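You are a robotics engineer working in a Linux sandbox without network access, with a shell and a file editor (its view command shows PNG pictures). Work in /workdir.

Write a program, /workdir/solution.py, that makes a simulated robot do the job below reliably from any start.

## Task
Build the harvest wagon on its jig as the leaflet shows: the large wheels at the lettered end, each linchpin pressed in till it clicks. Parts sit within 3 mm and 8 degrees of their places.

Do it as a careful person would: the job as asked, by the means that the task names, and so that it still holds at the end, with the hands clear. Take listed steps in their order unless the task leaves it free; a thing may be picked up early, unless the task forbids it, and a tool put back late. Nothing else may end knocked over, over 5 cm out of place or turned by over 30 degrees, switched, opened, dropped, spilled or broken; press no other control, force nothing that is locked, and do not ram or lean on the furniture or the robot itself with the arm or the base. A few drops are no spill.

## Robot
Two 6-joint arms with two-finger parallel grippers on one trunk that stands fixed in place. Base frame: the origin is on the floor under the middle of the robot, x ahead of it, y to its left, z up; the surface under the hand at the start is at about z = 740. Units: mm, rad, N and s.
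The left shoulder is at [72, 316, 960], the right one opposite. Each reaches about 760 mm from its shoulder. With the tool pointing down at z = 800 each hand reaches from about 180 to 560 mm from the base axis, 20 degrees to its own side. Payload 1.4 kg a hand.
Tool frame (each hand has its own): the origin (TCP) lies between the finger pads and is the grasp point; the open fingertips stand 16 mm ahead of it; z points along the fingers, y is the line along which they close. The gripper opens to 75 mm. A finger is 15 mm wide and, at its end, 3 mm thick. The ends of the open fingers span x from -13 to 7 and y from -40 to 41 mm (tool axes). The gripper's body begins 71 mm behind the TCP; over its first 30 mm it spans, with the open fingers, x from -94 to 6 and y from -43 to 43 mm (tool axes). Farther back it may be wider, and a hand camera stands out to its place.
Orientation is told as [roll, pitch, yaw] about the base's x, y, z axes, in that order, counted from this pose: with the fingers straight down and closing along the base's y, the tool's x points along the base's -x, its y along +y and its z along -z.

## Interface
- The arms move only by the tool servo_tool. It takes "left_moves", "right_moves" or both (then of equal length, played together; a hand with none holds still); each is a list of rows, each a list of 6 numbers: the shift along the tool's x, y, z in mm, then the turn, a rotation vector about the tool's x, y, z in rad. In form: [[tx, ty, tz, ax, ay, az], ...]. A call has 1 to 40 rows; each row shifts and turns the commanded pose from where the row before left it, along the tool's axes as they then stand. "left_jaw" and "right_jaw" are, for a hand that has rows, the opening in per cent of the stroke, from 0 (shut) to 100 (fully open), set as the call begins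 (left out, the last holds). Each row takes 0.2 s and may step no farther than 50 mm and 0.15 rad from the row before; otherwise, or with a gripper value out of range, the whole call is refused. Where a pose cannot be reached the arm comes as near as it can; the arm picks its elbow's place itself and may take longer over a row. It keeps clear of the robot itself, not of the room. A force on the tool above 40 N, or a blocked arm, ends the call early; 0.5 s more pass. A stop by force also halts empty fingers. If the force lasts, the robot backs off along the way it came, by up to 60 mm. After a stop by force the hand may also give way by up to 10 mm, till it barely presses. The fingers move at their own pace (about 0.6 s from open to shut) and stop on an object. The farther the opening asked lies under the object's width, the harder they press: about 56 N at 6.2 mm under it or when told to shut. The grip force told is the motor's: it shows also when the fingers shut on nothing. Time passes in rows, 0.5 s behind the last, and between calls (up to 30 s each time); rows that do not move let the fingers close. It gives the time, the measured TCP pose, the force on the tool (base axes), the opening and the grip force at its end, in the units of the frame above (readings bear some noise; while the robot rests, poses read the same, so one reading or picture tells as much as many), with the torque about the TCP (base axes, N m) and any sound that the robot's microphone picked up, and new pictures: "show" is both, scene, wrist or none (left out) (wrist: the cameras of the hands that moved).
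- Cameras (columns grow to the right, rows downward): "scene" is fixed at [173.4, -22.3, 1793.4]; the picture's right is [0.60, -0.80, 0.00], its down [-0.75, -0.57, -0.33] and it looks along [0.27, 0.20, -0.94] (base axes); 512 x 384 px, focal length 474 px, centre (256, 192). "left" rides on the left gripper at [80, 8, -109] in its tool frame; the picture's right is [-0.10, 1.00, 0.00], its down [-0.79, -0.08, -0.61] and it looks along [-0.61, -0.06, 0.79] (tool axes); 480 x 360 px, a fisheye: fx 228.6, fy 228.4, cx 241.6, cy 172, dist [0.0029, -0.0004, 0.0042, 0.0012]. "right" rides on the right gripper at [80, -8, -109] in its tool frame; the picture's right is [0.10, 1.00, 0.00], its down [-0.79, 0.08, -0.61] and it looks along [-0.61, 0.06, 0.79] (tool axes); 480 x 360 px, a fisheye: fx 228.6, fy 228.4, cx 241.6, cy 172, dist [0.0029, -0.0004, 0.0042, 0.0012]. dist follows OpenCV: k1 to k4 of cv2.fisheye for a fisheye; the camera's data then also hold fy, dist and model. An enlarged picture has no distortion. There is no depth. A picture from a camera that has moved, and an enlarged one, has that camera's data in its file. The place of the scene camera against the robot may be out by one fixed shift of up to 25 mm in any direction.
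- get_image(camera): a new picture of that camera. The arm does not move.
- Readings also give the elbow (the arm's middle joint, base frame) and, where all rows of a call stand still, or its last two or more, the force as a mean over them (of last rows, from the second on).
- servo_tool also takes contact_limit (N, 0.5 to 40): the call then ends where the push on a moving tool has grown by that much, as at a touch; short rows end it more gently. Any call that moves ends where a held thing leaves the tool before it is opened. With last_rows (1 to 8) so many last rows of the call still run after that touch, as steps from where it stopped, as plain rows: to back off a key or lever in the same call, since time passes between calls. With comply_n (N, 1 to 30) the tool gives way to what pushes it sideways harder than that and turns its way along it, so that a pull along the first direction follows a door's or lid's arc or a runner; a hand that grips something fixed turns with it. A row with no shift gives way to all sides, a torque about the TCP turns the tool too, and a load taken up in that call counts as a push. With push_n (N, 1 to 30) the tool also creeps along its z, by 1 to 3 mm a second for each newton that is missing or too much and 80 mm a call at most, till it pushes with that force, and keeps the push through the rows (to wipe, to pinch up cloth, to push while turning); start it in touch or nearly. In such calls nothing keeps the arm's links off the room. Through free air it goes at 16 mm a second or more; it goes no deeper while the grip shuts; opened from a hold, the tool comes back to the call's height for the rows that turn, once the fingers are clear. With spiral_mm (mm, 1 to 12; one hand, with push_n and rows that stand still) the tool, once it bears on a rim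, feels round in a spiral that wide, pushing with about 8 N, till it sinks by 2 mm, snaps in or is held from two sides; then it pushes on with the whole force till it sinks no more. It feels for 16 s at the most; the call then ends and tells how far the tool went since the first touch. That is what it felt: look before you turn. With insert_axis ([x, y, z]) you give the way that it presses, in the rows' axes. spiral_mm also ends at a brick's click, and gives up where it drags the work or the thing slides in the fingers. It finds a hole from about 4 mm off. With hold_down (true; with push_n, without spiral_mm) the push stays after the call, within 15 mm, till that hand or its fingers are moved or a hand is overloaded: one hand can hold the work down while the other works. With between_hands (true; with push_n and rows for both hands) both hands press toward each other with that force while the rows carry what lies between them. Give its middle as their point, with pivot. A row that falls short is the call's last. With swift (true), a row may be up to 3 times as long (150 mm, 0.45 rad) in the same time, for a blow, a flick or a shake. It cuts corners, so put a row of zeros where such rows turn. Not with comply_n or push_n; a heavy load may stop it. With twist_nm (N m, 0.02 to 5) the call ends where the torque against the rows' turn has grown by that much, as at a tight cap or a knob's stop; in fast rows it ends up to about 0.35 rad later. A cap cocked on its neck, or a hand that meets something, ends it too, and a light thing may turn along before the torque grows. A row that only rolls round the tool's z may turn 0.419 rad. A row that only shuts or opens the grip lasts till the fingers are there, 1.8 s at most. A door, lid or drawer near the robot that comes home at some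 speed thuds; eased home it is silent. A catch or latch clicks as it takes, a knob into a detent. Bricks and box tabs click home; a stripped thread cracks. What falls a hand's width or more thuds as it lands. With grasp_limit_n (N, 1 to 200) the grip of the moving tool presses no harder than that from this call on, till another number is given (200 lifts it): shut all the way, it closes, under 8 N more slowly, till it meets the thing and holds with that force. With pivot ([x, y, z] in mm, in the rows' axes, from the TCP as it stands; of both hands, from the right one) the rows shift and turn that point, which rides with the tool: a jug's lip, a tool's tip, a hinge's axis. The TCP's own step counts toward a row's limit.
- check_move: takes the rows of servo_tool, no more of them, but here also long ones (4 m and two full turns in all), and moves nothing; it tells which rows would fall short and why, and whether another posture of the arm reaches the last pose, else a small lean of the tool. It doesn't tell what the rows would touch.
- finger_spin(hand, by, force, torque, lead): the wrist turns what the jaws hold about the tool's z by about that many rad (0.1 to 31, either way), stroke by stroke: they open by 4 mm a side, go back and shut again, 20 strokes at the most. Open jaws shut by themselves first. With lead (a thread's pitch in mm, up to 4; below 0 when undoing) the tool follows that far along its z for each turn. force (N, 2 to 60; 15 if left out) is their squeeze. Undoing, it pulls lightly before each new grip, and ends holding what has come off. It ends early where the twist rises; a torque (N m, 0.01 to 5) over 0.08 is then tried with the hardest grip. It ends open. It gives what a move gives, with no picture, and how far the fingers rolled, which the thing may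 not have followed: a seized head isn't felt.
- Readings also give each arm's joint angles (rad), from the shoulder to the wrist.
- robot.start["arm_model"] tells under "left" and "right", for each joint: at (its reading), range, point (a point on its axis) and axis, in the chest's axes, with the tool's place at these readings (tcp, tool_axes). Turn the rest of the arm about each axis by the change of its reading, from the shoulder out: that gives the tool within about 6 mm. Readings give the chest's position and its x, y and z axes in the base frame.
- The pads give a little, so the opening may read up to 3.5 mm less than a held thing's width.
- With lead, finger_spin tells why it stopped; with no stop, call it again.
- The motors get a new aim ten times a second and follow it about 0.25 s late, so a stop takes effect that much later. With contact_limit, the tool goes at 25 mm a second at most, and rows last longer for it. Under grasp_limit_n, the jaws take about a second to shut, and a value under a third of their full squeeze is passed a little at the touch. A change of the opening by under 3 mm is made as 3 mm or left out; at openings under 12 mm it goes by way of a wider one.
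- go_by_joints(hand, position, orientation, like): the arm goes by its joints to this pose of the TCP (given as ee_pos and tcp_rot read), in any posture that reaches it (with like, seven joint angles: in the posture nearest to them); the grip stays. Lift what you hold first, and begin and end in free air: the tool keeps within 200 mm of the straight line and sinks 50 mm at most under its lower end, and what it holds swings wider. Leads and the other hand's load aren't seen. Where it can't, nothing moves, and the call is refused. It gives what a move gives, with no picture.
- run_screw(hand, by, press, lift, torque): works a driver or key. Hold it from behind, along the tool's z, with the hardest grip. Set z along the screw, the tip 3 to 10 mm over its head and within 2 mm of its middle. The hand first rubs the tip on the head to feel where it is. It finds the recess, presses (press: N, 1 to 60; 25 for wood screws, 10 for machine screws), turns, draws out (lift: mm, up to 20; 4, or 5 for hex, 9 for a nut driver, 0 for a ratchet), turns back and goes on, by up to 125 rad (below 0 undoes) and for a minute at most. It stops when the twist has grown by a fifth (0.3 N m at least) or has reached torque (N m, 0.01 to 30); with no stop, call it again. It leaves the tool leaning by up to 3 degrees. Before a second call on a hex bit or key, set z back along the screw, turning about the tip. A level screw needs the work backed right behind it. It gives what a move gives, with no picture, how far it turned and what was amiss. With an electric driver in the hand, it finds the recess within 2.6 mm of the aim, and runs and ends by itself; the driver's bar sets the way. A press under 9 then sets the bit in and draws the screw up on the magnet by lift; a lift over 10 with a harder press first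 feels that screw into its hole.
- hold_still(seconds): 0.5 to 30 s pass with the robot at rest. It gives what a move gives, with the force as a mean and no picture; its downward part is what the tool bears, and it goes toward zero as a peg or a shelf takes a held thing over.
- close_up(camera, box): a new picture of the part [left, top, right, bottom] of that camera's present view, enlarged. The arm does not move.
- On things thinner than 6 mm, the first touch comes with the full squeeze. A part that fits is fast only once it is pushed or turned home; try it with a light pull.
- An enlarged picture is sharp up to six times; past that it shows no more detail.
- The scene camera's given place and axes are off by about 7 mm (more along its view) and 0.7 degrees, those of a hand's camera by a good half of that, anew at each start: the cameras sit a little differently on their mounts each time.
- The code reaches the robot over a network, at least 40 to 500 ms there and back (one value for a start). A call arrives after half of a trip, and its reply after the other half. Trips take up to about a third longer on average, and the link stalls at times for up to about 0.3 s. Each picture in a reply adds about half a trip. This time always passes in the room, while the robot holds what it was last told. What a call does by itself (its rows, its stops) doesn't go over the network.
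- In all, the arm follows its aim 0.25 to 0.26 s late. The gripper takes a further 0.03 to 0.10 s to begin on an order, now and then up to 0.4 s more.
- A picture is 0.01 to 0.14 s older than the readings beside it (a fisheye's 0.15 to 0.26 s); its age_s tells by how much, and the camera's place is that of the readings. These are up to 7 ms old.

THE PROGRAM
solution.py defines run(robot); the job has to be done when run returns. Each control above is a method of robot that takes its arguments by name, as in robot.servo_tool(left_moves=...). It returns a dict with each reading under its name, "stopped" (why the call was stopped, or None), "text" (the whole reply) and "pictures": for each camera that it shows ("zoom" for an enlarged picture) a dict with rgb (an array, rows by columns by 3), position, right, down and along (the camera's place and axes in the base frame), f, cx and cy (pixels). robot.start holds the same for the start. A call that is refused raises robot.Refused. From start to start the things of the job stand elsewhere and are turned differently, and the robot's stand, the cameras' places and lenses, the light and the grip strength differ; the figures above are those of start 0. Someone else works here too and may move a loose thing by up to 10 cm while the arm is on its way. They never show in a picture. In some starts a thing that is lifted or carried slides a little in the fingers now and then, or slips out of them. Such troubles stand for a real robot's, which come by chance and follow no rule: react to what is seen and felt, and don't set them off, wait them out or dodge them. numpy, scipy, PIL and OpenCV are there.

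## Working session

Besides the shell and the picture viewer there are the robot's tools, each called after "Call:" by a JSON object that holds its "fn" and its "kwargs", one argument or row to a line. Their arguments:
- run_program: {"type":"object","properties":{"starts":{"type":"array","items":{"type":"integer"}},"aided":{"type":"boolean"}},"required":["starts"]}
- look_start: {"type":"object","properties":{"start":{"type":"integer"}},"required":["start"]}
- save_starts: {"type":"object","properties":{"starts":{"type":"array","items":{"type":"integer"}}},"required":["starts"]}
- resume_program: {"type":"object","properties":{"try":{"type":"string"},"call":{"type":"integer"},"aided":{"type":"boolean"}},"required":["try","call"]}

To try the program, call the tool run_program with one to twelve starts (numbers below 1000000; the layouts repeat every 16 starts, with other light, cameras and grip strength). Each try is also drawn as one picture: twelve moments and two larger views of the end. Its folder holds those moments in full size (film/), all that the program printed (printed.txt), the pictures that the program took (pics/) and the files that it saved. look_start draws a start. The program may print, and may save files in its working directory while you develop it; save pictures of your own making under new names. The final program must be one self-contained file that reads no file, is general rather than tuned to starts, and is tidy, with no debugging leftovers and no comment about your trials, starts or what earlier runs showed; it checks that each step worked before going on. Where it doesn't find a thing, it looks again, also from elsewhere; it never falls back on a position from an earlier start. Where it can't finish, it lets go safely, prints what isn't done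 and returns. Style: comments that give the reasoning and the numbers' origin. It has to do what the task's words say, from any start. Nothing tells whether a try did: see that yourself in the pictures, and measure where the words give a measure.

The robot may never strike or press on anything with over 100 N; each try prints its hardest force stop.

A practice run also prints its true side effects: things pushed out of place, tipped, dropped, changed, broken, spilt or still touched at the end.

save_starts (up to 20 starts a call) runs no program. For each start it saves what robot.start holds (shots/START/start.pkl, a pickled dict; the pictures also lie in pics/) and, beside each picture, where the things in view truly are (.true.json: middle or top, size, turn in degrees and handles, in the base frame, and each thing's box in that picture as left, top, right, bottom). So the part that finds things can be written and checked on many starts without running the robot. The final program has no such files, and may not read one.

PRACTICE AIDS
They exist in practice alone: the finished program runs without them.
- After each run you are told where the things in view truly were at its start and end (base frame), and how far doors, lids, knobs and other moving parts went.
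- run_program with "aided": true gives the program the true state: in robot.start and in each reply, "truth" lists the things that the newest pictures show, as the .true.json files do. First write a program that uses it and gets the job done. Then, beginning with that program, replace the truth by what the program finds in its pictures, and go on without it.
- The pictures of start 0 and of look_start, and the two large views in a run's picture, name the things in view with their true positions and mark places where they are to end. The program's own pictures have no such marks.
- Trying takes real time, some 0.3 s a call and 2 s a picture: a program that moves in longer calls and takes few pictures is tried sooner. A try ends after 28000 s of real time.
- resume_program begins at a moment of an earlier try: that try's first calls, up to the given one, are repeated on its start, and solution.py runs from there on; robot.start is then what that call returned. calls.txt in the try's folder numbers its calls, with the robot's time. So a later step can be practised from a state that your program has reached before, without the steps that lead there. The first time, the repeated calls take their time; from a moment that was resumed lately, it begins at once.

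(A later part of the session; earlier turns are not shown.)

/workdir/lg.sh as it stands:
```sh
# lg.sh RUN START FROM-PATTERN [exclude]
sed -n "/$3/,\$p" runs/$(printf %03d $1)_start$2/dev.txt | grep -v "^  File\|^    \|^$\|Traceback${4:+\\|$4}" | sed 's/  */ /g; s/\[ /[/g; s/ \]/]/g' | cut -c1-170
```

```bash
cd /workdir; grep -h "wheel short\|watch\|TROUBLE" runs/038_start1{16,18,19,24}/dev.txt; bash lg.sh 38 121 "===== pumpkin" "settle\|fit WAGON\|review" | head -75; bash lg.sh 38 121 "===== left stake" "settle\|fit WAGON\|review" | head -45
```

```text
[67 121s] TROUBLE pumpkin the pumpkin is not where it was
[110 265s] watch [-175.85 -209.72  165.81]
[114 258s]    wheel short 4.93
[114 258s] TROUBLE rear left linchpin the rear left wheel has slid out
[188 444s]    wheel short 1.16
[58 95s] ===== pumpkin
[58 95s] pick pumpkin [610.87 -169.86 766.73] right lean 23.0 [0. 0. 20.] 52.5
[62 108s] fit PUMPKIN look_at pics [62] agree 0.93 n 222/246 move [-1.77 -3.33 -0.38] [0.02 -0.89 0.75] sd [0.28 0.11 0.23]
[64 113s] fit PUMPKIN look_at pics [64] agree 0.98 n 225/232 move [0.22 0.54 -0.48] [-0.13 0.23 0.29] sd [0.25 0.11 0.18]
[65 117s] at [0.87 0.23 -0.26 -0. 0. 0.]
[66 118s] opening 50.4 52.5
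[68 120s] fit PUMPKIN check_grip pics [68] agree 0.95 n 89/99 move [0.28 0.1 0.37] [0.26 -0.8 -0.16] sd [0.69 0.24 0.81]
[68 120s] grip [-0.41 0.02 7.77] [0.01 -0.84 0.17]
[68 120s] insert pumpkin right lean 23.0 q [0.72 1.06 0.81 0.86 1.58 0.08]
[69 124s] TEXT ['stopped in row 6 (right hand): the held thing left the tool; the commanded pose is now the measured one'] stopped in row 6 (right hand): the held thing l
[70 125s] TROUBLE pumpkin stopped in row 6 (right hand): the held thing left the tool; the commanded pose is now the measured one
[91 132s] search -150 140 ['pumpkin']
[96 157s] search -150 -140 ['pumpkin']
[101 174s] search -150 280 ['pumpkin']
[104 184s] search -150 -320 ['pumpkin']
[108 197s] search 0 140 ['pumpkin']
[112 207s] search 0 -140 ['pumpkin']
[117 224s] search 0 280 ['pumpkin']
[120 231s] search 0 -320 ['pumpkin']
[124 243s] search 150 140 ['pumpkin']
[127 251s] search 150 -140 ['pumpkin']
[131 265s] search 150 280 ['pumpkin']
[134 272s] search 150 -320 ['pumpkin']
[136 275s] TROUBLE pumpkin no pumpkin can be found and reached
[160 289s] search -150 140 ['pumpkin']
[165 313s] search -150 -140 ['pumpkin']
[169 328s] search -150 280 ['pumpkin']
[172 337s] search -150 -320 ['pumpkin']
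[175 342s] pick pumpkin [545.62 -55.77 766.42] right lean 18.0 [0. 0. 21.5] 52.5
[179 360s] fit PUMPKIN look_at pics [179] agree 0.53 n 95/179 move [0.06 -3.94 -0.21] [-0.51 0.2 2.21] sd [0.38 0.39 0.48]
[182 370s] fit PUMPKIN look_at pics [182] agree 0.58 n 98/168 move [-0.44 0.42 -0.75] [-0.68 0.25 1.49] sd [0.35 0.45 0.42]
[184 376s] at [-2.86 -0.86 -2.42 0. -0. 0.]
[185 378s] opening 48.6 52.5
[187 380s] fit PUMPKIN check_grip pics [187] agree 0.88 n 143/174 move [-0.69 -0.93 -1.78] [-9.13 12.32 -0.07] sd [0.19 0.2 0.23]
[187 380s] grip [1.57 -0.27 10.9] [-0.75 15.31 0.27]
[187 380s] hand over [363.26 -4.49 885.87] leans [np.float64(54.0), np.float64(61.0)] [0. 0. 20.] 52.5
[190 393s] fit PUMPKIN check_grip pics [190] agree 0.92 n 139/156 move [0.09 -0.02 0.03] [-1.16 0.18 -1.1] sd [0.14 0.3 0.15]
[190 393s] grip [1.61 -0.35 10.93] [-0.91 16.92 0.22]
[194 404s] fit PUMPKIN line_up pics [194] agree 0.63 n 106/170 move [-1.98 1.34 -0.55] [-0.17 -0.04 -0.31] sd [0.37 0.34 0.72]
[197 414s] fit PUMPKIN line_up pics [197] agree 0.62 n 107/175 move [-0.17 -1.08 -0.5] [-0.15 0. -0.21] sd [0.28 0.27 0.6]
[200 424s] fit PUMPKIN line_up pics [200] agree 0.62 n 99/163 move [-0.13 -0.18 -0.45] [-0.11 -0.05 -0.17] sd [0.28 0.26 0.72]
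[202 430s] at [3.85 -0.93 -4.53 0.01 0.01 0.01]
[203 431s] opening 50.4 52.5
[207 439s] fit PUMPKIN check_grip pics [207] agree 0.60 n 105/177 move [-2.69 -2.07 -3.79] [-3.82 0.6 1.08] sd [0.26 0.19 0.51]
[207 439s] grip [-2.42 0.08 12.47] [-0.56 3.9 0.73]
[207 439s] insert pumpkin left lean 28.0 q [0.51 0.61 1.63 0.41 1.59 -0.03]
[211 450s] fit PUMPKIN check_grip pics [211] agree 0.29 n 37/131 move [0.2 -0.23 -0.03] [0.96 1.12 -0.16] sd [0.51 0.39 0.6]
[215 460s] fit PUMPKIN check_grip pics [215] agree 0.59 n 80/135 move [0.31 -0.27 -0.25] [3.03 3.89 -0.09] sd [0.46 0.26 0.31]
[215 460s] grip [-2.68 0. 12.88] [-1.09 8.8 1.06]
[215 460s] miss [-7.14 3.35 0.] short 15.67 tilt [3.85 4.95 -0.46]
[217 473s] miss [-7.05 2.95 0.] short 14.06 tilt [0.61 1.06 0.02]
[219 473s] fit PUMPKIN check_grip pics [219] agree 0.52 n 64/130 move [-0.24 0.06 0.15] [0.64 0.81 -0.09] sd [0.49 0.3 0.32]
[219 473s] grip [-2.56 -0.07 12.63] [-1.18 9.82 1.19]
[219 473s] miss [-7.97 3.29 0.] short 14.93 tilt [1.15 1.87 -0.13]
[219 473s] NOT IN
[222 484s] watch [-25.63 -223.93 227.15]
[229 492s] fit PUMPKIN check_grip pics [227, 229] agree 0.63 n 148/245 move [0.9 -0.58 -0.63] [0.07 -0.66 0.15] sd [0.13 0.13 0.12]
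[229 492s] grip [-3.13 -0.1 13.73] [-1.59 9.29 1.24]
[229 492s] miss [-6.74 2.46 0.] short 14.23 tilt [0.84 0.95 0.2]
[231 506s] miss [-6.21 1.51 0.] short 13.77 tilt [0.46 1.35 -0.25]
[235 506s] fit PUMPKIN check_grip pics [233, 235] agree 0.61 n 145/247 move [-0.09 0.08 0.07] [0.84 0.83 0.11] sd [0.13 0.13 0.13]
[235 506s] grip [-3.06 -0.08 13.61] [-1.93 10.42 1.26]
[235 506s] miss [-6.53 2.21 0.] short 14.38 tilt [1.21 2.07 0.12]
[235 506s] NOT IN
[242 518s] fit PUMPKIN check_grip pics [240, 242] agree 0.56 n 130/240 move [-0.01 0.15 0.09] [0.34 0.43 -0.07] sd [0.13 0.12 0.12]
[242 518s] grip [-3.04 0.04 13.48] [-1.96 10.96 1.35]
[242 518s] miss [-6.58 2.19 0.] short 14.4 tilt [1.05 1.8 -0.28]
[244 531s] miss [3. -3.26 0.] short 14.67 tilt [-0.33 0.18 -0.36]
[248 531s] fit PUMPKIN check_grip pics [246, 248] agree 0.27 n 58/221 move [-0.27 0.05 1.1] [0.05 -0.04 0.01] sd [0.2 0.19 0.23]
[248 531s] miss [2.74 -3.37 0.] short 15.35 tilt [-0.39 0.04 -0.35]
[248 531s] NOT IN
[255 543s] fit PUMPKIN check_grip pics [253, 255] agree 0.23 n 45/209 move [-0.23 -0. 0.93] [-0.37 -0.79 0.17] sd [0.19 0.24 0.32]
[255 543s] miss [6.32 -2.35 0.] short 23.13 tilt [-0.56 -1.31 -0.04]
[257 555s] miss [5.28 -0.71 0.] short 14.65 tilt [-0.2 -0.87 -0.03]
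[261 555s] fit PUMPKIN check_grip pics [259, 261] agree 0.25 n 53/215 move [-0.26 0.01 0.96] [0.34 0.39 0.03] sd [0.2 0.22 0.26]
[898 1735s] ===== left stake side
[898 1735s] pick stake side [537.01 273.84 769.45] left lean 10.0 [-15. 0. 43.5] 8.7
[902 1747s] fit SIDE look_at pics [902] agree 0.91 n 151/192 move [-3.7 1.47 -0.24] [-0.32 0.75 -0.08] sd [0.59 0.3 1.33]
[905 1757s] fit SIDE look_at pics [905] agree 0.90 n 221/276 move [-0.58 -0.06 -0.04] [-0.01 0.08 0.] sd [0.95 0.2 0.99]
[907 1764s] at [-1.47 -0.23 -1.05 0. -0. -0.]
[908 1765s] opening 7.9 8.7
[910 1767s] fit SIDE check_grip pics [910] agree 0.76 n 103/158 move [-1.22 -0.19 -1.45] [-0.3 0.09 0.21] sd [1.31 0.24 1.2]
[910 1767s] grip [1.39 -0.34 11.26] [0.28 0.06 -0.26]
[910 1767s] insert left stake side left lean 10.0 q [0.45 0.78 1.24 0.96 1.69 0.41]
[914 1775s] fit SIDE check_grip pics [914] agree 0.87 n 93/129 move [0.79 0.16 1.1] [0.05 2.72 -0.34] sd [0.31 0.18 0.96]
[914 1775s] grip [0.43 -0.17 10.3] [0.32 2.77 0.09]
[918 1786s] fit SIDE check_grip pics [918] agree 0.85 n 81/118 move [-0.11 0.05 0.74] [-0.12 0.85 -0.07] sd [0.33 0.12 0.91]
[918 1786s] grip [0.38 -0.12 9.56] [0.45 3.62 0.14]
[918 1786s] miss [-2.37 -0.02 0.] short 19.05 tilt [-0.21 1.05 0.05]
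[919 1794s] miss [-0.65 0.42 0.] short 17.51 tilt [-0.25 -0.43 -0.07]
[921 1794s] fit SIDE check_grip pics [921] agree 0.87 n 80/114 move [-0.04 -0.02 0.22] [-0.02 0.24 -0.02] sd [0.35 0.13 0.9]
[921 1794s] grip [0.37 -0.14 9.34] [0.48 3.87 0.15]
[921 1794s] miss [-1.63 -0.67 0.] short 18.2 tilt [-0.24 -0.21 -0.29]
[921 1794s] NOT IN
[924 1805s] watch [-175.85 -209.72 165.81]
[931 1812s] fit SIDE check_grip pics [929, 931] agree 0.79 n 377/556 move [0.45 0.03 -3.09] [0.5 -4.64 0.08] sd [0.25 0.14 0.17]
[931 1812s] grip [0.68 -0.13 12.45] [-0.05 -0.77 0.17]
[931 1812s] miss [3.87 1.43 0.] short 16.88 tilt [0.5 -4.72 0.34]
[933 1824s] miss [0.1 0.49 0.] short 4.02 tilt [-0.09 -0.06 0.07]
[937 1824s] fit SIDE check_grip pics [935, 937] agree 0.84 n 399/513 move [-0.18 0.04 -0.22] [0.28 -0.07 0.07] sd [0.18 0.12 0.15]
[937 1824s] grip [0.89 -0.09 12.64] [-0.33 -0.84 0.14]
[937 1824s] miss [-0.02 0.29 0.] short 3.99 tilt [0.31 -0.09 0.05]
[938 1831s] stroke 4 [-4. 2.8 0.] [-0.6 -0.2 -0.6]
[942 1831s] fit SIDE check_grip pics [940, 942] agree 0.86 n 343/437 move [0.05 -0.17 0.3] [0.46 0.42 0.24] sd [0.17 0.09 0.15]
[942 1831s] grip [0.78 -0.27 12.35] [-0.82 -0.42 -0.01]
[942 1831s] miss [-0.05 0.51 0.] short 1.02 tilt [0.45 0.2 0.32]
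[942 1831s] miss [-0.05 0.51 0.] short 1.02 tilt [0.45 0.2 0.32]
[943 1838s] stroke 8 [-2.8 0.2 0.6] [0.6 0. 0.7]
[947 1838s] fit SIDE check_grip pics [945, 947] agree 0.86 n 341/438 move [-0.01 -0.01 -0.23] [-0.03 -0. 0.01] sd [0.16 0.09 0.15]
[947 1838s] grip [0.83 -0.27 12.58] [-0.8 -0.42 -0.03]
[947 1838s] miss [0.02 0.21 0.] short 0.87 tilt [-0.15 0.13 0.19]
[951 1847s] fit SIDE look_at pics [951] agree 0.85 n 207/321 move [-0.84 -1.87 0.65] [0.5 0.06 -0.22] sd [0.38 0.1 0.75]
[951 1847s] ===== right stake side
[951 1847s] pick stake side [439.07 -147.44 768.69] right lean 20.0 [0. 0. 43.5] 8.7
[956 1860s] fit SIDE look_at pics [956] agree 0.90 n 143/183 move [-1.46 -1.15 1.68] [-0.44 0.17 -0.05] sd [0.56 0.26 0.68]
[958 1866s] fit SIDE look_at pics [958] agree 0.89 n 153/199 move [-0.06 -0.34 -0.09] [-0.28 0.1 -0.] sd [0.4 0.25 0.51]
[959 1869s] at [0.17 -0.09 -0.39 0. -0. -0.]
[960 1871s] opening 7.9 8.7
[962 1873s] fit SIDE check_grip pics [962] agree 0.85 n 118/172 move [0.61 -0.18 -0.59] [0.1 -0.09 -0.13] sd [0.46 0.16 0.53]
[962 1873s] grip [-0.4 -0.07 10.77] [-0.06 -0.07 0.16]
```

```bash
cd /workdir; ls; wc -l src/*
```

```text
ba.py
build.py
cv.py
dev.py
dev.txt
devtail.py
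e_blk.py
e_cab.py
e_cal.py
e_fr.py
e_jig.py
e_job.py
e_prep.py
e_scn.py
e_test.py
ed.py
exp_head.py
jl.py
lay.py
lg.sh
lm.py
mont.py
old
ov.py
p1.py
pics
pk.py
pk2.py
runs
scn.py
shots
solution.py
src
start0
t1.py
t10.py
t11.py
t12.py
t13.py
t14.py
t15.py
t16.py
t17.py
t18.py
t19.py
t2.py
t20.py
t21.py
t22.py
t23.py
t24.py
t25.py
t26.py
t27.py
t28.py
t29.py
t3.py
t3.sh
t30.py
t31.py
t32.py
t33.py
t34.py
t35.py
t36.py
t37.py
t38.py
t39.py
t4.py
t40.py
t41.py
t42.py
t43.py
t44.py
t45.py
t5.py
t6.py
t7.py
t8.py
t9.py
truth.py
v
   294 src/cell.py
   258 src/hand.py
   645 src/job.py
   152 src/kin.py
   176 src/parts.py
   354 src/plan.py
   294 src/vis.py
  2173 total
```

```bash
cd /workdir; cat src/job.py
```

```text
# ----------------------------------------------------------------------------------------------------- the job

COUNTER = KEEL + 3   # so far beyond the wagon's middle the other hand holds it down while a pin is pressed
BEARING = 5.0        # N with which it bears there at the least
LEVERAGE = (PIN_HOLE - KEEL) / (COUNTER + KEEL)   # its share of the force, by the levers about the keel's near edge


def places(wagon):
    """The leaflet's steps, in order. Depth is seen to 3 mm from above, and better from aside or by two cameras."""
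    steps, sides = [], (('left', 1), ('right', -1))
    for kind, end in ((LARGE, 'rear'), (SMALL, 'front')):
        x, z = AXLES[kind.name]
        wheels = [Place(wagon, f'{end} {side} wheel', kind, shift((x, s * WHEEL_HOME, z)) @ ON_AXLE, -s * Y,
                        AXLE_END + HUB - WHEEL_HOME, 1.5) for side, s in sides]
        steps += wheels + [Place(wagon, f'{end} {side} linchpin', PIN, shift((x, s * PIN_HOLE, z + AXLE_RADIUS)), -Z, 13, 0.7,
                                 wheel, [(k * x, -s * COUNTER, BED_TOP) for k in (-1, -0.75, -0.15, 0.15)])
                           for (side, s), wheel in zip(sides, wheels)]
    steps.append(Place(wagon, 'pumpkin', PUMPKIN, shift(BED_TOP * Z), -Z, 14.5, 3))
    return steps + [Place(wagon, f'{side} stake side', SIDE, shift((0, s * SOCKETS[1], BED_TOP - 13.4)), -Z, 13.4, 3)
                    for side, s in sides]


# What a camera misjudges is distance, so a part that misses its hole is tried again this much farther off (mm).
TRIALS = (0, 0, 1.2, -1.2, 0, 2.4, -2.4, 0.6, -0.6, 1.8, -1.8, 3.2, -3.2)
ATTEMPTS = 8   # for each step


class Job(Cell):

    def __init__(self, robot):
        super().__init__(robot)
        self.steps = []

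    # ---- getting about

    def travel(self, hand, T, opening=None):
        hand.untrim()
        hand.haven, hand.watching = None, False
        if hand.adrift:
            hand.renew_command()
        if opening is not None and opening < hand.opening - 3:
            hand.jaws(opening)
        way = Space(hand).route(hand.joints_for(T), max(hand.opening, opening or 0))
        if not way:
            hand.failed.append(T)
            raise Trouble(f'the {hand.side} arm finds no free way')
        hand.follow(way, opening)
        hand.haven = T

    def park(self, hand, T=None):
        """Takes a hand out of the other's way, unless it holds the wagon down for it."""
        if hand.bearing is None:
            T = parking(hand) if T is None else T
            if length(hand.tool[:3, 3] - T[:3, 3]) > 30:
                self.travel(hand, T)
            hand.haven = None

    def stand_clear(self, scene):
        """Takes both hands out of the scene camera's view, as far as may be."""
        for hand in sorted(self.hands, key=lambda hand: bool(hand.held)):
            self.park(hand, None if hand.held else lookout(hand, scene.lens.camera))

    # ---- getting ready

    def look_round(self):
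        scene = Eye(self.robot, 'scene', None)
        self.find_wagon(scene.lens)
        if self.wagon is None:
            self.uncover_wagon(scene)
        self.find_leaflet(scene.lens)
        self.stand_clear(scene)
        picture = scene.wide()
        self.find_wagon(picture)
        pictures = [picture, scene.zoom(apply(self.wagon, 50 * Z), 330)]
        # The scene camera may be out by 32 mm and 0.7 degrees.
        if not self.sight_wagon(pictures, (20, 20, 20, 0.012, 0.012, 0.012), 25):
            raise Trouble('the wagon is not seen well enough')
        self.scene = Eye(self.robot, 'scene', picture.camera)
        self.find_leaflet(picture)
        self.survey(self.scene, picture)
        say('scene missed', [k.name for k in self.missing()])  #D

    def uncover_wagon(self, scene):
        """An arm may hide the wagon. Both draw up and back to their shoulders, and all three cameras look."""
        for inward in (0, 25, -25):
            for hand in self.hands:
                T, y = hand.tool, 1.1 * SHOULDER[hand.side][1]
                hand.glide(shift(max(980 - T[2, 3], 0) * Z) @ T, shift((250, y, 1010)) @ turn(Z, -np.sign(y) * inward) @ pose(DOWN),
                           step=30)
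            for eye in [scene] + [hand.eye() for hand in self.hands]:
                self.find_wagon(eye.wide())
                if self.wagon is not None:
                    return
        raise Trouble('the wagon was not found')

    def measure(self, hand):
        """Looks at the wagon from postures as unlike as may be, since the joints' readings are some degrees off."""
        centre, visited, tips = apply(self.wagon, 50 * Z), [], []
        self.park(self.other(hand))
        for _ in range(10):
            choice = np.array(list(itertools.islice(viewpoints(hand, centre, (340, 410, 480), 29), 150)))
            weights = (2, 2, 2, 1, 1, 0.5)
            novelty = cdist(hand.joints_for(choice) * weights, np.reshape(visited, (-1, 6)) * weights).min(1, initial=9)
            self.travel(hand, choice[novelty.argmax()], 75)
            hand.shake(size=0.6)
            visited.append(hand.q)
            wide = hand.eye().wide()
            fit = self.sight_wagon([wide], (20, 20, 20, 0.05, 0.05, 0.05), 25 if len(tips) > 1 else 60)
            if fit:
                hand.correct(inv(fit.motion))
                fit = self.sight_wagon([wide, hand.eye().zoom(centre, 280)], (10, 10, 10, 0.03, 0.03, 0.03), 0)
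                hand.untrim()
            if fit:
                self.sightings.append((hand, hand.q, wide.camera, fit.covariance))
                tips.append(hand.view_fingertips())
                done = len(tips) >= 4 and hand.place_camera(tips)
                self.calibrate()
                self.survey(Eye(self.robot, hand.side, wide.camera), wide)
                if done:
                    return
        raise Trouble(f'the {hand.side} arm could not be calibrated')

    def search(self, kinds):
        """Seeks missing things of these kinds with the scene camera, then with a hand's from spot after spot."""
        self.stand_clear(self.scene)
        self.survey(self.scene, self.scene.wide())
        for x, y in itertools.product((-150, 0, 150), (140, -140, 280, -320)):
            if not set(kinds) & set(self.missing()):
                return
            spot = apply(self.wagon, (x, y, 0))
            hand = self.hands[int(spot[1] < 0)]
            self.park(self.other(hand))
            for T in itertools.islice(viewpoints(hand, spot, (260, 320), 29), 1):
                say('search', x, y, [k.name for k in self.missing()])  #D
                self.travel(hand, T, 75)
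                self.survey(hand.eye(), hand.eye().wide())

    # ---- looking closely

    def doubt(self, thing):
        self.forget(thing)
        self.doubted.append(thing.centre)

    def look_at(self, hand, thing, search):
        """Refits a thing that the hand is about to take, and tells how far it was off. The hand's error is in that."""
        picture = hand.eye().zoom(thing.centre, 2 * (thing.kind.shape.radius + search) + 10)
        fit = Fit([picture], [thing.body], self.scenery(thing), thing.centre, (6, 6, 3, 0.03, 0.03, 0.1), search=search,
                  rounds=(8, 5, 3, 1.5))
        if fit.agreement < 0.45:
            self.doubt(thing)
            raise Trouble(f'the {thing.kind.name} is not where it was')
        thing.pose = fit.motion @ thing.pose

    def check_grip(self, hand, pictures):
        """Fits the held thing. The pads fix it along their closing line; it can slide and turn between them."""
        thing = hand.held
        fit = Fit(pictures, [thing.body], self.scenery(thing), apply(thing.pose, hand.point),
                  (2, 0.4, 2, 0.02, 0.1, 0.02), hand.tool[:3, :3], search=4, rounds=(8, 5, 3, 1.5))
        if fit.count < 12 or fit.agreement < 0.45:
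            return
        hand.grip = inv(hand.tool) @ fit.motion @ thing.pose
        hand.carry()
        say('   grip', apply(hand.grip, hand.point), np.degrees(rotvec((hand.grip @ hand.nominal)[:3, :3])))  #D

    def inspect(self, hand):
        self.check_grip(hand, [hand.eye().zoom(hand.held.centre, 2 * hand.held.kind.shape.radius + 20)])

    def look_in(self, hand, spot, search):
        """One view of both the wagon and the held part, so that the camera's own errors cancel.

        A single view tells distance to some millimetres only; if the other hand is watching, it adds what is missing.
        """
        eye, thing, witness = hand.eye(), hand.held, self.other(hand)
        pictures = [eye.wide()]
        if thing:
            pictures.append(eye.zoom((spot + thing.centre) / 2, 2 * thing.kind.shape.radius + 40))
        fit = Fit(pictures, [(WAGON, self.wagon)], self.scenery(WAGON), spot, (4, 4, 4, 0.02, 0.02, 0.02), search=search,
                  rounds=(8, 5, 3, 1.5))
        if fit.agreement < 0.5:
            raise Trouble('the wagon is not seen well enough')
        hand.correct(inv(fit.motion))
        if thing:
            pictures[1].camera = hand.tool @ hand.mount
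            if witness.watching and witness.eye().sees(thing.centre):
                self.look_in(witness, spot, search)
                pictures.append(witness.eye().zoom(thing.centre, 2 * thing.kind.shape.radius + 30))
            self.check_grip(hand, pictures[1:])

    def watch(self, hand, thing):
        """Brings the free hand to where it sees the thing at 40 degrees or more from the other's line of sight."""
        sight = unit(thing.centre - self.other(hand).eye().lens.camera[:3, 3])
        points, bodies = apply(thing.pose, thing.kind.balls[::5, :3]), self.scenery(thing, hand)
        for T in viewpoints(hand, thing.centre, (230, 320), 29):
            camera = T @ hand.mount
            if unit(thing.centre - camera[:3, 3]) @ sight < 0.77 and in_sight(camera, points, bodies, -1) > 0.6:
                say('watch', camera[:3, 3] - thing.centre)  #D
                self.travel(hand, T, 75)
                hand.shake(size=0.6)
                self.look_in(hand, thing.centre, 8)
                hand.watching = True
                return

    def check_wheel(self, hand, place):
        """A wheel may slide on its axle. From 3 mm out, the cone under the pin's head no longer pushes it back."""
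        wheel = place.thing
        fit = Fit([hand.eye().zoom(wheel.centre, 100)], [wheel.body], self.scenery(wheel), wheel.centre,
                  (0.5, 5, 0.5, 0.02, 0.02, 0.02), self.wagon[:3, :3], search=8, rounds=(8, 5, 3, 1.5))
        short = (place.pose - fit.motion @ wheel.pose)[:3, 3] @ place.way
        say('   wheel short', round(short, 2))  #D
        if fit.agreement > 0.5 and fit.count > 30 and short > 2.8:
            wheel.pose, place.done = fit.motion @ wheel.pose, False
            raise Trouble(f'the {place.name} has slid out')

    # ---- taking and passing on

    def close_on(self, hand, thing, grasp, tool):
        hand.settle(thing.pose @ tool, 1.3, 0.6)
        say('   at', twist_of(inv(thing.pose @ tool) @ hand.tool, PINCH * Z))  #D
        hand.jaws(0)
        say('   opening', hand.opening, grasp.width)  #D
        if not hand.feels(grasp):
            raise Trouble(f'the fingers missed the {thing.kind.name}')
        hand.hold(thing, grasp, tool)

    def take(self, thing, hand, grasp, tool, opening):
        say('pick', thing.kind.name, thing.centre, hand.side, 'lean', np.degrees(np.arccos(-(thing.pose @ tool)[2, 2])).round(), grasp.point, grasp.width)  #D
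        self.park(self.other(hand))
        self.travel(hand, backed(thing.pose @ tool), opening)
        hand.shake()
        self.look_at(hand, thing, 10)
        hand.settle(thing.pose @ tool @ shift(-15 * Z))
        self.look_at(hand, thing, 3)
        if thing.kind is PIN:
            # Too high, the fingers squeeze a pin out. Too low, they only brush the table, if they come straight down.
            thing.pose = shift(-1 * Z) @ thing.pose
            hand.settle(shift(6 * Z) @ thing.pose @ tool, 1.3, 0.6)
        self.close_on(hand, thing, grasp, tool)
        hand.haven = lifted(hand.tool)

    def let_go(self, hand):
        hand.jaws(hand.grasp.release)
        hand.held, hand.haven = None, backed(hand.tool)
        hand.glide(hand.haven)

    def drag(self, holder, good):
        """Draws a holder by the least that makes `good()` true: the block by itself, a rack by its stake side.

        Till the stake sides are due it may go farther than it may stay, since it can be put back.
        """
        load = [thing for thing in self.things if thing.rides_on(holder)]
        handle = next((thing for thing in load if thing.kind in (BLOCK, SIDE)), None)
        if handle is None or holder.setbacks > 5:
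            return False
        others, poses, start = self.bodies(*load) + self.leaflet, [thing.pose for thing in load], holder.pose
        least = min(gap(carried(start, holder.kind.balls), others) - 1, 2)
        leeway = 0.8 if self.undone()[0].kind is SIDE else 2.2

        def move(M):
            for thing, T in zip(load, poses):
                thing.pose = M @ T

        draws = [motion(np.r_[mm * turn(Z, way)[:3, 0], 0, 0, spin], holder.centre)
                 for mm, spin, way in itertools.product((20, 40, 80), (0, 0.35, -0.35), range(0, 360, 45))]
        for M in [holder.found @ inv(start)] * bool(holder.astray() > 0.3) + draws:
            move(M)
            # The table's front edge is 235 mm before the wagon's middle.
            fine = (holder.astray() < leeway and holder.centre[0] > self.wagon[0, 3] - 205
                    and all(gap(carried(T, holder.kind.balls), others) > least for T in between(start, holder.pose, 20, 0.2))
                    and good())
            move(np.eye(4))
            pick = fine and Plan(self, handle, Place(np.eye(4), '', handle.kind, M @ handle.pose, -Z, 0, 0)).picking(0, handle.pose)
            if pick and room(pick[1].joints_for(M @ handle.pose @ pick[3])) > 0.02:
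                say('drag', holder.kind.name, twist_of(M, holder.centre))  #D
                hand = pick[1]
                holder.setbacks += 1
                self.take(handle, *pick[1:])
                try:
                    hand.creep([M @ hand.tool], 2)
                finally:
                    self.let_go(hand)
                    move(M)
                self.review(mounted=False)   # a stake side has some 10 mm of play in its rack
                return True
        return False

    def clear_lane(self, place):
        """A rack may stand so near that a wheel would come down on it before the axle's tip."""
        mouth = carried(place.short_of(place.pose, place.depth + 6), place.kind.balls)
        for holder in self.holders():
            while gap(mouth, [holder.body]) < 1.5 and self.drag(holder, lambda: gap(mouth, [holder.body]) > 10):
                pass

    def put_back(self):
        for holder in self.holders():
            while holder.astray() > 0.8 and self.drag(holder, lambda: holder.astray() < 0.6):
                pass
< truncated lines 299-331 >
...fit.motion)

    def hand_over(self, giver, G, grasp, tool):
        thing, taker = giver.held, self.other(giver)
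        say('hand over', G[:3, 3], 'leans', [np.degrees(np.arccos(-T[2, 2])).round() for T in (G, G @ giver.grip @ tool)], grasp.point, grasp.width)  #D
        self.park(taker)
        self.travel(giver, G)
        giver.shake()
        self.inspect(giver)
        self.travel(taker, backed(thing.pose @ tool), grasp.opening)
        taker.shake()
        for mm, search in ((STAND_OFF, 12), (22, 4), (8, 2)):
            if mm < STAND_OFF:
                taker.settle(thing.pose @ tool @ shift(-mm * Z))
            self.line_up(giver, taker, search)
        self.close_on(taker, thing, grasp, tool)
        giver.held, taker.haven = None, None
        self.let_go(giver)
        self.park(giver)
        self.inspect(taker)

    def lay_down(self, hand):
        """It may roll or topple there, so it is forgotten and has to be found anew."""
        thing = hand.held
        T = Plan(self, thing, next(place for place in self.undone() if place.kind is thing.kind)).resting(hand)
        self.park(self.other(hand))
        say('lay down', apply(T @ hand.grip, hand.held.kind.shape.centre))  #D
        self.travel(hand, lifted(T))
        hand.creep([shift(-2 * Z) @ T], 3)
        self.forget(thing)
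        self.let_go(hand)

    def empty_hands(self):
        for hand in self.hands:
            if hand.held:
                self.lay_down(hand)

    # ---- putting in place

    def steady(self, hand, T):
        """Sets the shut fingertips on the wagon and leaves them bearing on it. This hand comes first and goes last."""
        spot = apply(T, TIP)
        say('steady', hand.side, apply(inv(self.wagon), spot), 'lean', np.degrees(np.arccos(-T[2, 2])).round())  #D
        self.park(self.other(hand))
        self.travel(hand, lifted(T), 0)
        hand.shake()
        self.look_in(hand, spot, 8)
        hand.settle(shift(9 * Z) @ T, 2.0)
        hand.creep([shift(-2 * Z) @ T], 1.5)
        hand.bearing = q = hand.joints_for(T)
        hand.play(list(np.linspace(hand.aim, q + hand.lead + hand.push(q, -BEARING * Z), 5)[1:]))
        hand.watching = True
        say('   bear', apply(inv(self.wagon) @ hand.tool, TIP), 'force', hand.force)  #D

    def press(self, place, hand, home, force):
        """One stroke of the part toward `home`, and of the other hand on the wagon if it bears there."""
        holder = self.other(hand)
        ways = {hand: hand.stroke(hand.joints_for(home @ inv(hand.grip)), force * place.way)}
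        if holder.bearing is not None:
            ways[holder] = holder.stroke(holder.bearing, -max(LEVERAGE * force, BEARING) * Z, -BEARING * Z)
        with contextlib.suppress(Trouble):   # a stop only ends the stroke early; the next look tells how far it got
            self.play(ways)
        say('   stroke', force, hand.force, self.other(hand).force)  #D
        if not hand.feels(hand.grasp):
            raise Trouble(f'the {place.kind.name} has slipped')

    def insert(self, plan, hand, T):
        place, thing, other = plan.place, plan.thing, self.other(hand)
        home, clicks = T @ hand.grip, self.clicks
        spot = apply(place.short_of(home, place.depth), thing.kind.nose(home, place.way))
        say('insert', place.name, hand.side, 'lean', np.degrees(np.arccos(-T[2, 2])).round(), 'q', hand.joints_for(T))  #D

        def tool(short):
            return place.short_of(home, short) @ inv(hand.grip)

        if place.counter:
            self.steady(other, plan.at_place[hand][0])
        self.park(other)
        self.travel(hand, place.lane(T)[-1])
        hand.shake()
        self.look_in(hand, spot, 8)
        if place.wheel:
            self.check_wheel(hand, place.wheel)
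        drift = np.zeros(3)   # the way in which the part has strayed in the misses so far
        for n, trial in enumerate(TRIALS):
            hand.haven = tool(place.depth + 6)
            hand.settle(hand.haven)
            if n == 1 and not other.watching:
                self.watch(other, thing)
            self.look_in(hand, spot, 2)
            place.miss(thing, home)  #D
            aim = trial * unit(place.across(spot - hand.eye().lens.camera[:3, 3]))
            hand.creep([shift(aim - drift) @ tool(place.depth + mm) for mm in (3, -9)], 0.6)
            place.miss(thing, home)  #D
            self.look_in(hand, spot, 3)
            off, short = place.miss(thing, home)
            drift += (off - aim) / 4
            if short < place.depth - 0.8 and length(off) < 2.5 + abs(trial) / 2:
                hand.correct(shift(-off))   # the hole now tells where the part is
                self.press(place, hand, home, 4)
                self.look_in(hand, spot, 3)
                off, short = place.miss(thing, home)
                if self.clicks > clicks or (short < place.depth - 3.5 and length(off) < 4):
                    return self.press_home(place, hand, home, clicks)
            say('   NOT IN')  #D
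            hand.glide(place.short_of(hand.tool, place.depth + 7 - short), step=4)
        raise Trouble(f'the {place.name} does not go in')

    def press_home(self, place, hand, home, clicks):
        """Ever firmer strokes: on a pin till it clicks, on another part till it is seen to be home.

        From here on the part is let go whatever happens, since pulling it out would lift the wagon off its jig.
        """
        thing = place.thing = hand.held
        thing.mounted, short = True, place.miss(thing, home)[1]
        for force in (18, 24, FIRMEST, FIRMEST) if place.counter else (8, 8):
            if not (self.clicks > clicks if place.counter else short < 1):
                self.press(place, hand, home, force)
                self.look_in(hand, place.pose[:3, 3], 3)
                short = place.miss(thing, home)[1]
        # A pin that is down after the firmest strokes is home, even if its click went unheard.
        place.done = self.clicks > clicks or short < place.slack
        self.park(self.other(hand))
        self.let_go(hand)
        self.look_at(hand, thing, 3)
        thing.pose = place.short_of(home, 0 if place.done else short)
        if place.counter:
            self.park(hand)
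            self.other(hand).relax()
            self.other(hand).glide(lifted(self.other(hand).tool))
        if not place.done:
            raise Trouble(f'the {place.name} is not home')

    def press_again(self, place):
        """Takes hold of a part that is set in but not home."""
        self.empty_hands()
        thing, plan = place.thing, Plan(self, place.thing, place)
        options = [(*plan.placing(hand, grasp.tool, grasp.opening, 2.5), hand, grasp)
                   for hand in self.hands for grasp in place.kind.grasps]
        _, T, hand, grasp = min(options, key=lambda option: option[0] + option[3].cost)
        if T is None:
            raise Trouble(f'the {place.name} cannot be reached')
        if place.counter:
            self.steady(self.other(hand), plan.at_place[hand][0])
        self.take(thing, hand, grasp, inv(thing.pose) @ shift((thing.pose - place.pose)[:3, 3]) @ T, grasp.opening)
        self.look_in(hand, place.pose[:3, 3], 3)
        if place.wheel:
            self.check_wheel(hand, place.wheel)
        self.press_home(place, hand, T @ hand.grip, self.clicks)

    def best_pick(self, plans, numbers=range(PASSES + 1)):
        """The plan and the pick that need the fewest handovers; among those, the nearest part and the easiest way."""
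        for passes in numbers:
            options = [(plan, pick) for plan in plans if (pick := plan.picking(passes, plan.thing.pose))]
            if options:
                return min(options, key=lambda o: o[1][0] + length(o[0].thing.centre - o[0].place.pose[:3, 3]) / 100)

    def choose(self, place):
        """Failing a way home, a part is taken anyhow, to be laid down where it can be taken better."""
        plans = [Plan(self, thing, place) for thing in self.all_of(place.kind) if not thing.mounted]
        best = self.best_pick(plans)
        if not best and plans and self.make_way(plans[0]):
            return self.choose(place)
        best = best or self.best_pick([plan for plan in plans if plan.feasible], [None])
        if best:
            return best
        if any(self.make_room(plan.thing) for plan in plans):
            return self.choose(place)
        for plan in plans:
            self.doubt(plan.thing)
        raise Trouble(f'no {place.kind.name} can be found and reached')

    def fit_part(self, place):
        """Brings one part to its place, taking up the work wherever an earlier attempt left it."""
        for hand in self.hands:
            hand.untrim()
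        if place.wheel:
            self.fit_part(place.wheel)
        if place.thing in self.things:
            return place.done or self.press_again(place)
        hand = next((hand for hand in self.hands if hand.held), None)
        if hand:
            plan = Plan(self, hand.held, place)
            hand.held.setbacks += 1
            if hand.held.setbacks > 2:   # it may not lie in the fingers as it seems to
                self.lay_down(hand)
                raise Trouble(f'the {place.kind.name} has to be taken anew')
        else:
            if self.missing():
                self.search([place.kind])
            if place.kind is SIDE:
                self.put_back()
            self.clear_lane(place)
            plan, (_, hand, *grip) = self.choose(place)
            self.take(plan.thing, hand, *grip)
            hand.glide(hand.haven)
        self.inspect(hand)
        for passes in range(PASSES, -1, -1):
            hand = next(hand for hand in self.hands if hand.held)
            hand.untrim()
            T = plan.placing(hand, inv(hand.grip), hand.grasp.release, 1)[1]
            if T is not None:
                return self.insert(plan, hand, T)
            meeting = next(filter(None, (plan.meeting(hand, hand.grasp, hand.grip, n + 1) for n in range(passes))), None)
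            if not meeting:
                break
            self.hand_over(hand, *meeting)
        self.lay_down(hand)
        raise Trouble(f'the {place.kind.name} has to be taken anew')

    # ---- the whole job

    def draw_back(self, hand):
        """Goes straight back to the hand's haven. What is caught fast is let go, and has to be found anew."""
        haven, hand.haven = hand.haven, None
        hand.failed.append(haven)
        hand.relax()
        if hand.held:
            with contextlib.suppress(Trouble):
                hand.glide(haven, step=5)
            if length(hand.tool[:3, 3] - haven[:3, 3]) > 12:
                self.forget(hand.held)
                hand.relax()
                self.let_go(hand)
        else:
            hand.jaws(max(hand.opening + 5, 12.5))
            hand.glide(haven, step=5)

    def recover(self):
        """After trouble: finds out what the hands still hold, takes them back and looks what has changed."""
        for hand in sorted(self.hands, key=lambda hand: hand.bearing is not None):
            if hand.bearing is not None:
                with contextlib.suppress(Trouble):
                    self.park(self.other(hand))
            if hand.held and hand.held.mounted:
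                hand.held, hand.haven = None, backed(hand.tool)
            elif hand.held and not hand.feels(hand.grasp):
                self.forget(hand.held)
                hand.held = None
            if hand.haven is not None:
                self.draw_back(hand)
        for hand in self.hands:
            if self.missing():
                self.survey(hand.eye(), hand.eye().wide())
        self.review(mounted=False)

    def persist(self, name, step, *arguments):
        for attempt in range(ATTEMPTS):
            try:
                if attempt and self.scene:
                    self.recover()
                return step(*arguments)
            except Trouble as trouble:
                print(f'{name}: {trouble}')
                say('TROUBLE', name, trouble)  #D
                snap(self, 'trouble')  #D
        raise Trouble(f'gave up on the {name}')

    def review(self, mounted=True):
        """Looks the mounted or the loose things over from above, and forgets what is in plain view and yet not there.

        A loose thing that has been pushed a little is followed, with all that stands in it.
        """
        self.stand_clear(self.scene)
        overview = self.scene.zoom(apply(self.wagon, 50 * Z), 280)
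        self.sight_wagon([overview], (3, 3, 3, 0.002, 0.002, 0.005), 3)
        for thing in sorted(self.things, key=lambda thing: thing.kind not in HOLDERS):
            if thing.mounted != mounted or thing not in self.things or any(thing is hand.held for hand in self.hands):
                continue
            search = 25 if thing.kind in HOLDERS else 4
            picture = overview if mounted else self.scene.zoom(thing.centre, 2 * (thing.kind.shape.radius + search) + 30)
            fit = Fit([picture], [thing.body], self.scenery(thing), thing.centre, (search, search, 1, 0.01, 0.01, 0.1),
                      search=search, rounds=(8, 5, 3, 1.5))
            say('review', thing.kind.name, round(fit.agreement, 2), round(fit.score, 2), fit.count, fit.expected, twist_of(fit.motion, thing.centre))  #D
            if fit.expected > 20 and fit.agreement < (0.25 if mounted else 0.4):
                self.forget(thing)
            elif fit.count > 20 and fit.agreement > 0.6 and not mounted:
                for rider in [known for known in self.things if known.rides_on(thing)]:
                    rider.pose = fit.motion @ rider.pose

    def build(self):
        self.persist('first look', self.look_round)
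        self.steps = places(self.wagon)
        for hand in self.hands:
            self.persist('calibration', self.measure, hand)
        self.persist('search', self.search, NEEDED)
        snap(self, 'prep')  #D
        for _ in range(2):   # the second round makes good what the review found amiss
            for place in self.undone():
                say('=====', place.name)  #D
                self.persist(place.name, self.fit_part, place)
                snap(self, self.steps.index(place))  #D
            self.persist('review', self.review)

    def undone(self):
        return [place for place in self.steps if not (place.done and place.thing in self.things)]

    def stand_down(self):
        """Lays down what is still held and takes the hands clear."""
        self.recover()
        self.empty_hands()
        self.stand_clear(self.scene)


def run(robot):
    job = Job(robot)
    try:
        job.build()
    except Trouble as trouble:
        print(trouble)
        if job.scene:
            with contextlib.suppress(Trouble):
                job.persist('way back', job.stand_down)
    undone = [place.name for place in job.undone()] if job.steps else ['everything']
    print('Not done: ' + ', '.join(undone) if undone else 'The wagon is built.')
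```

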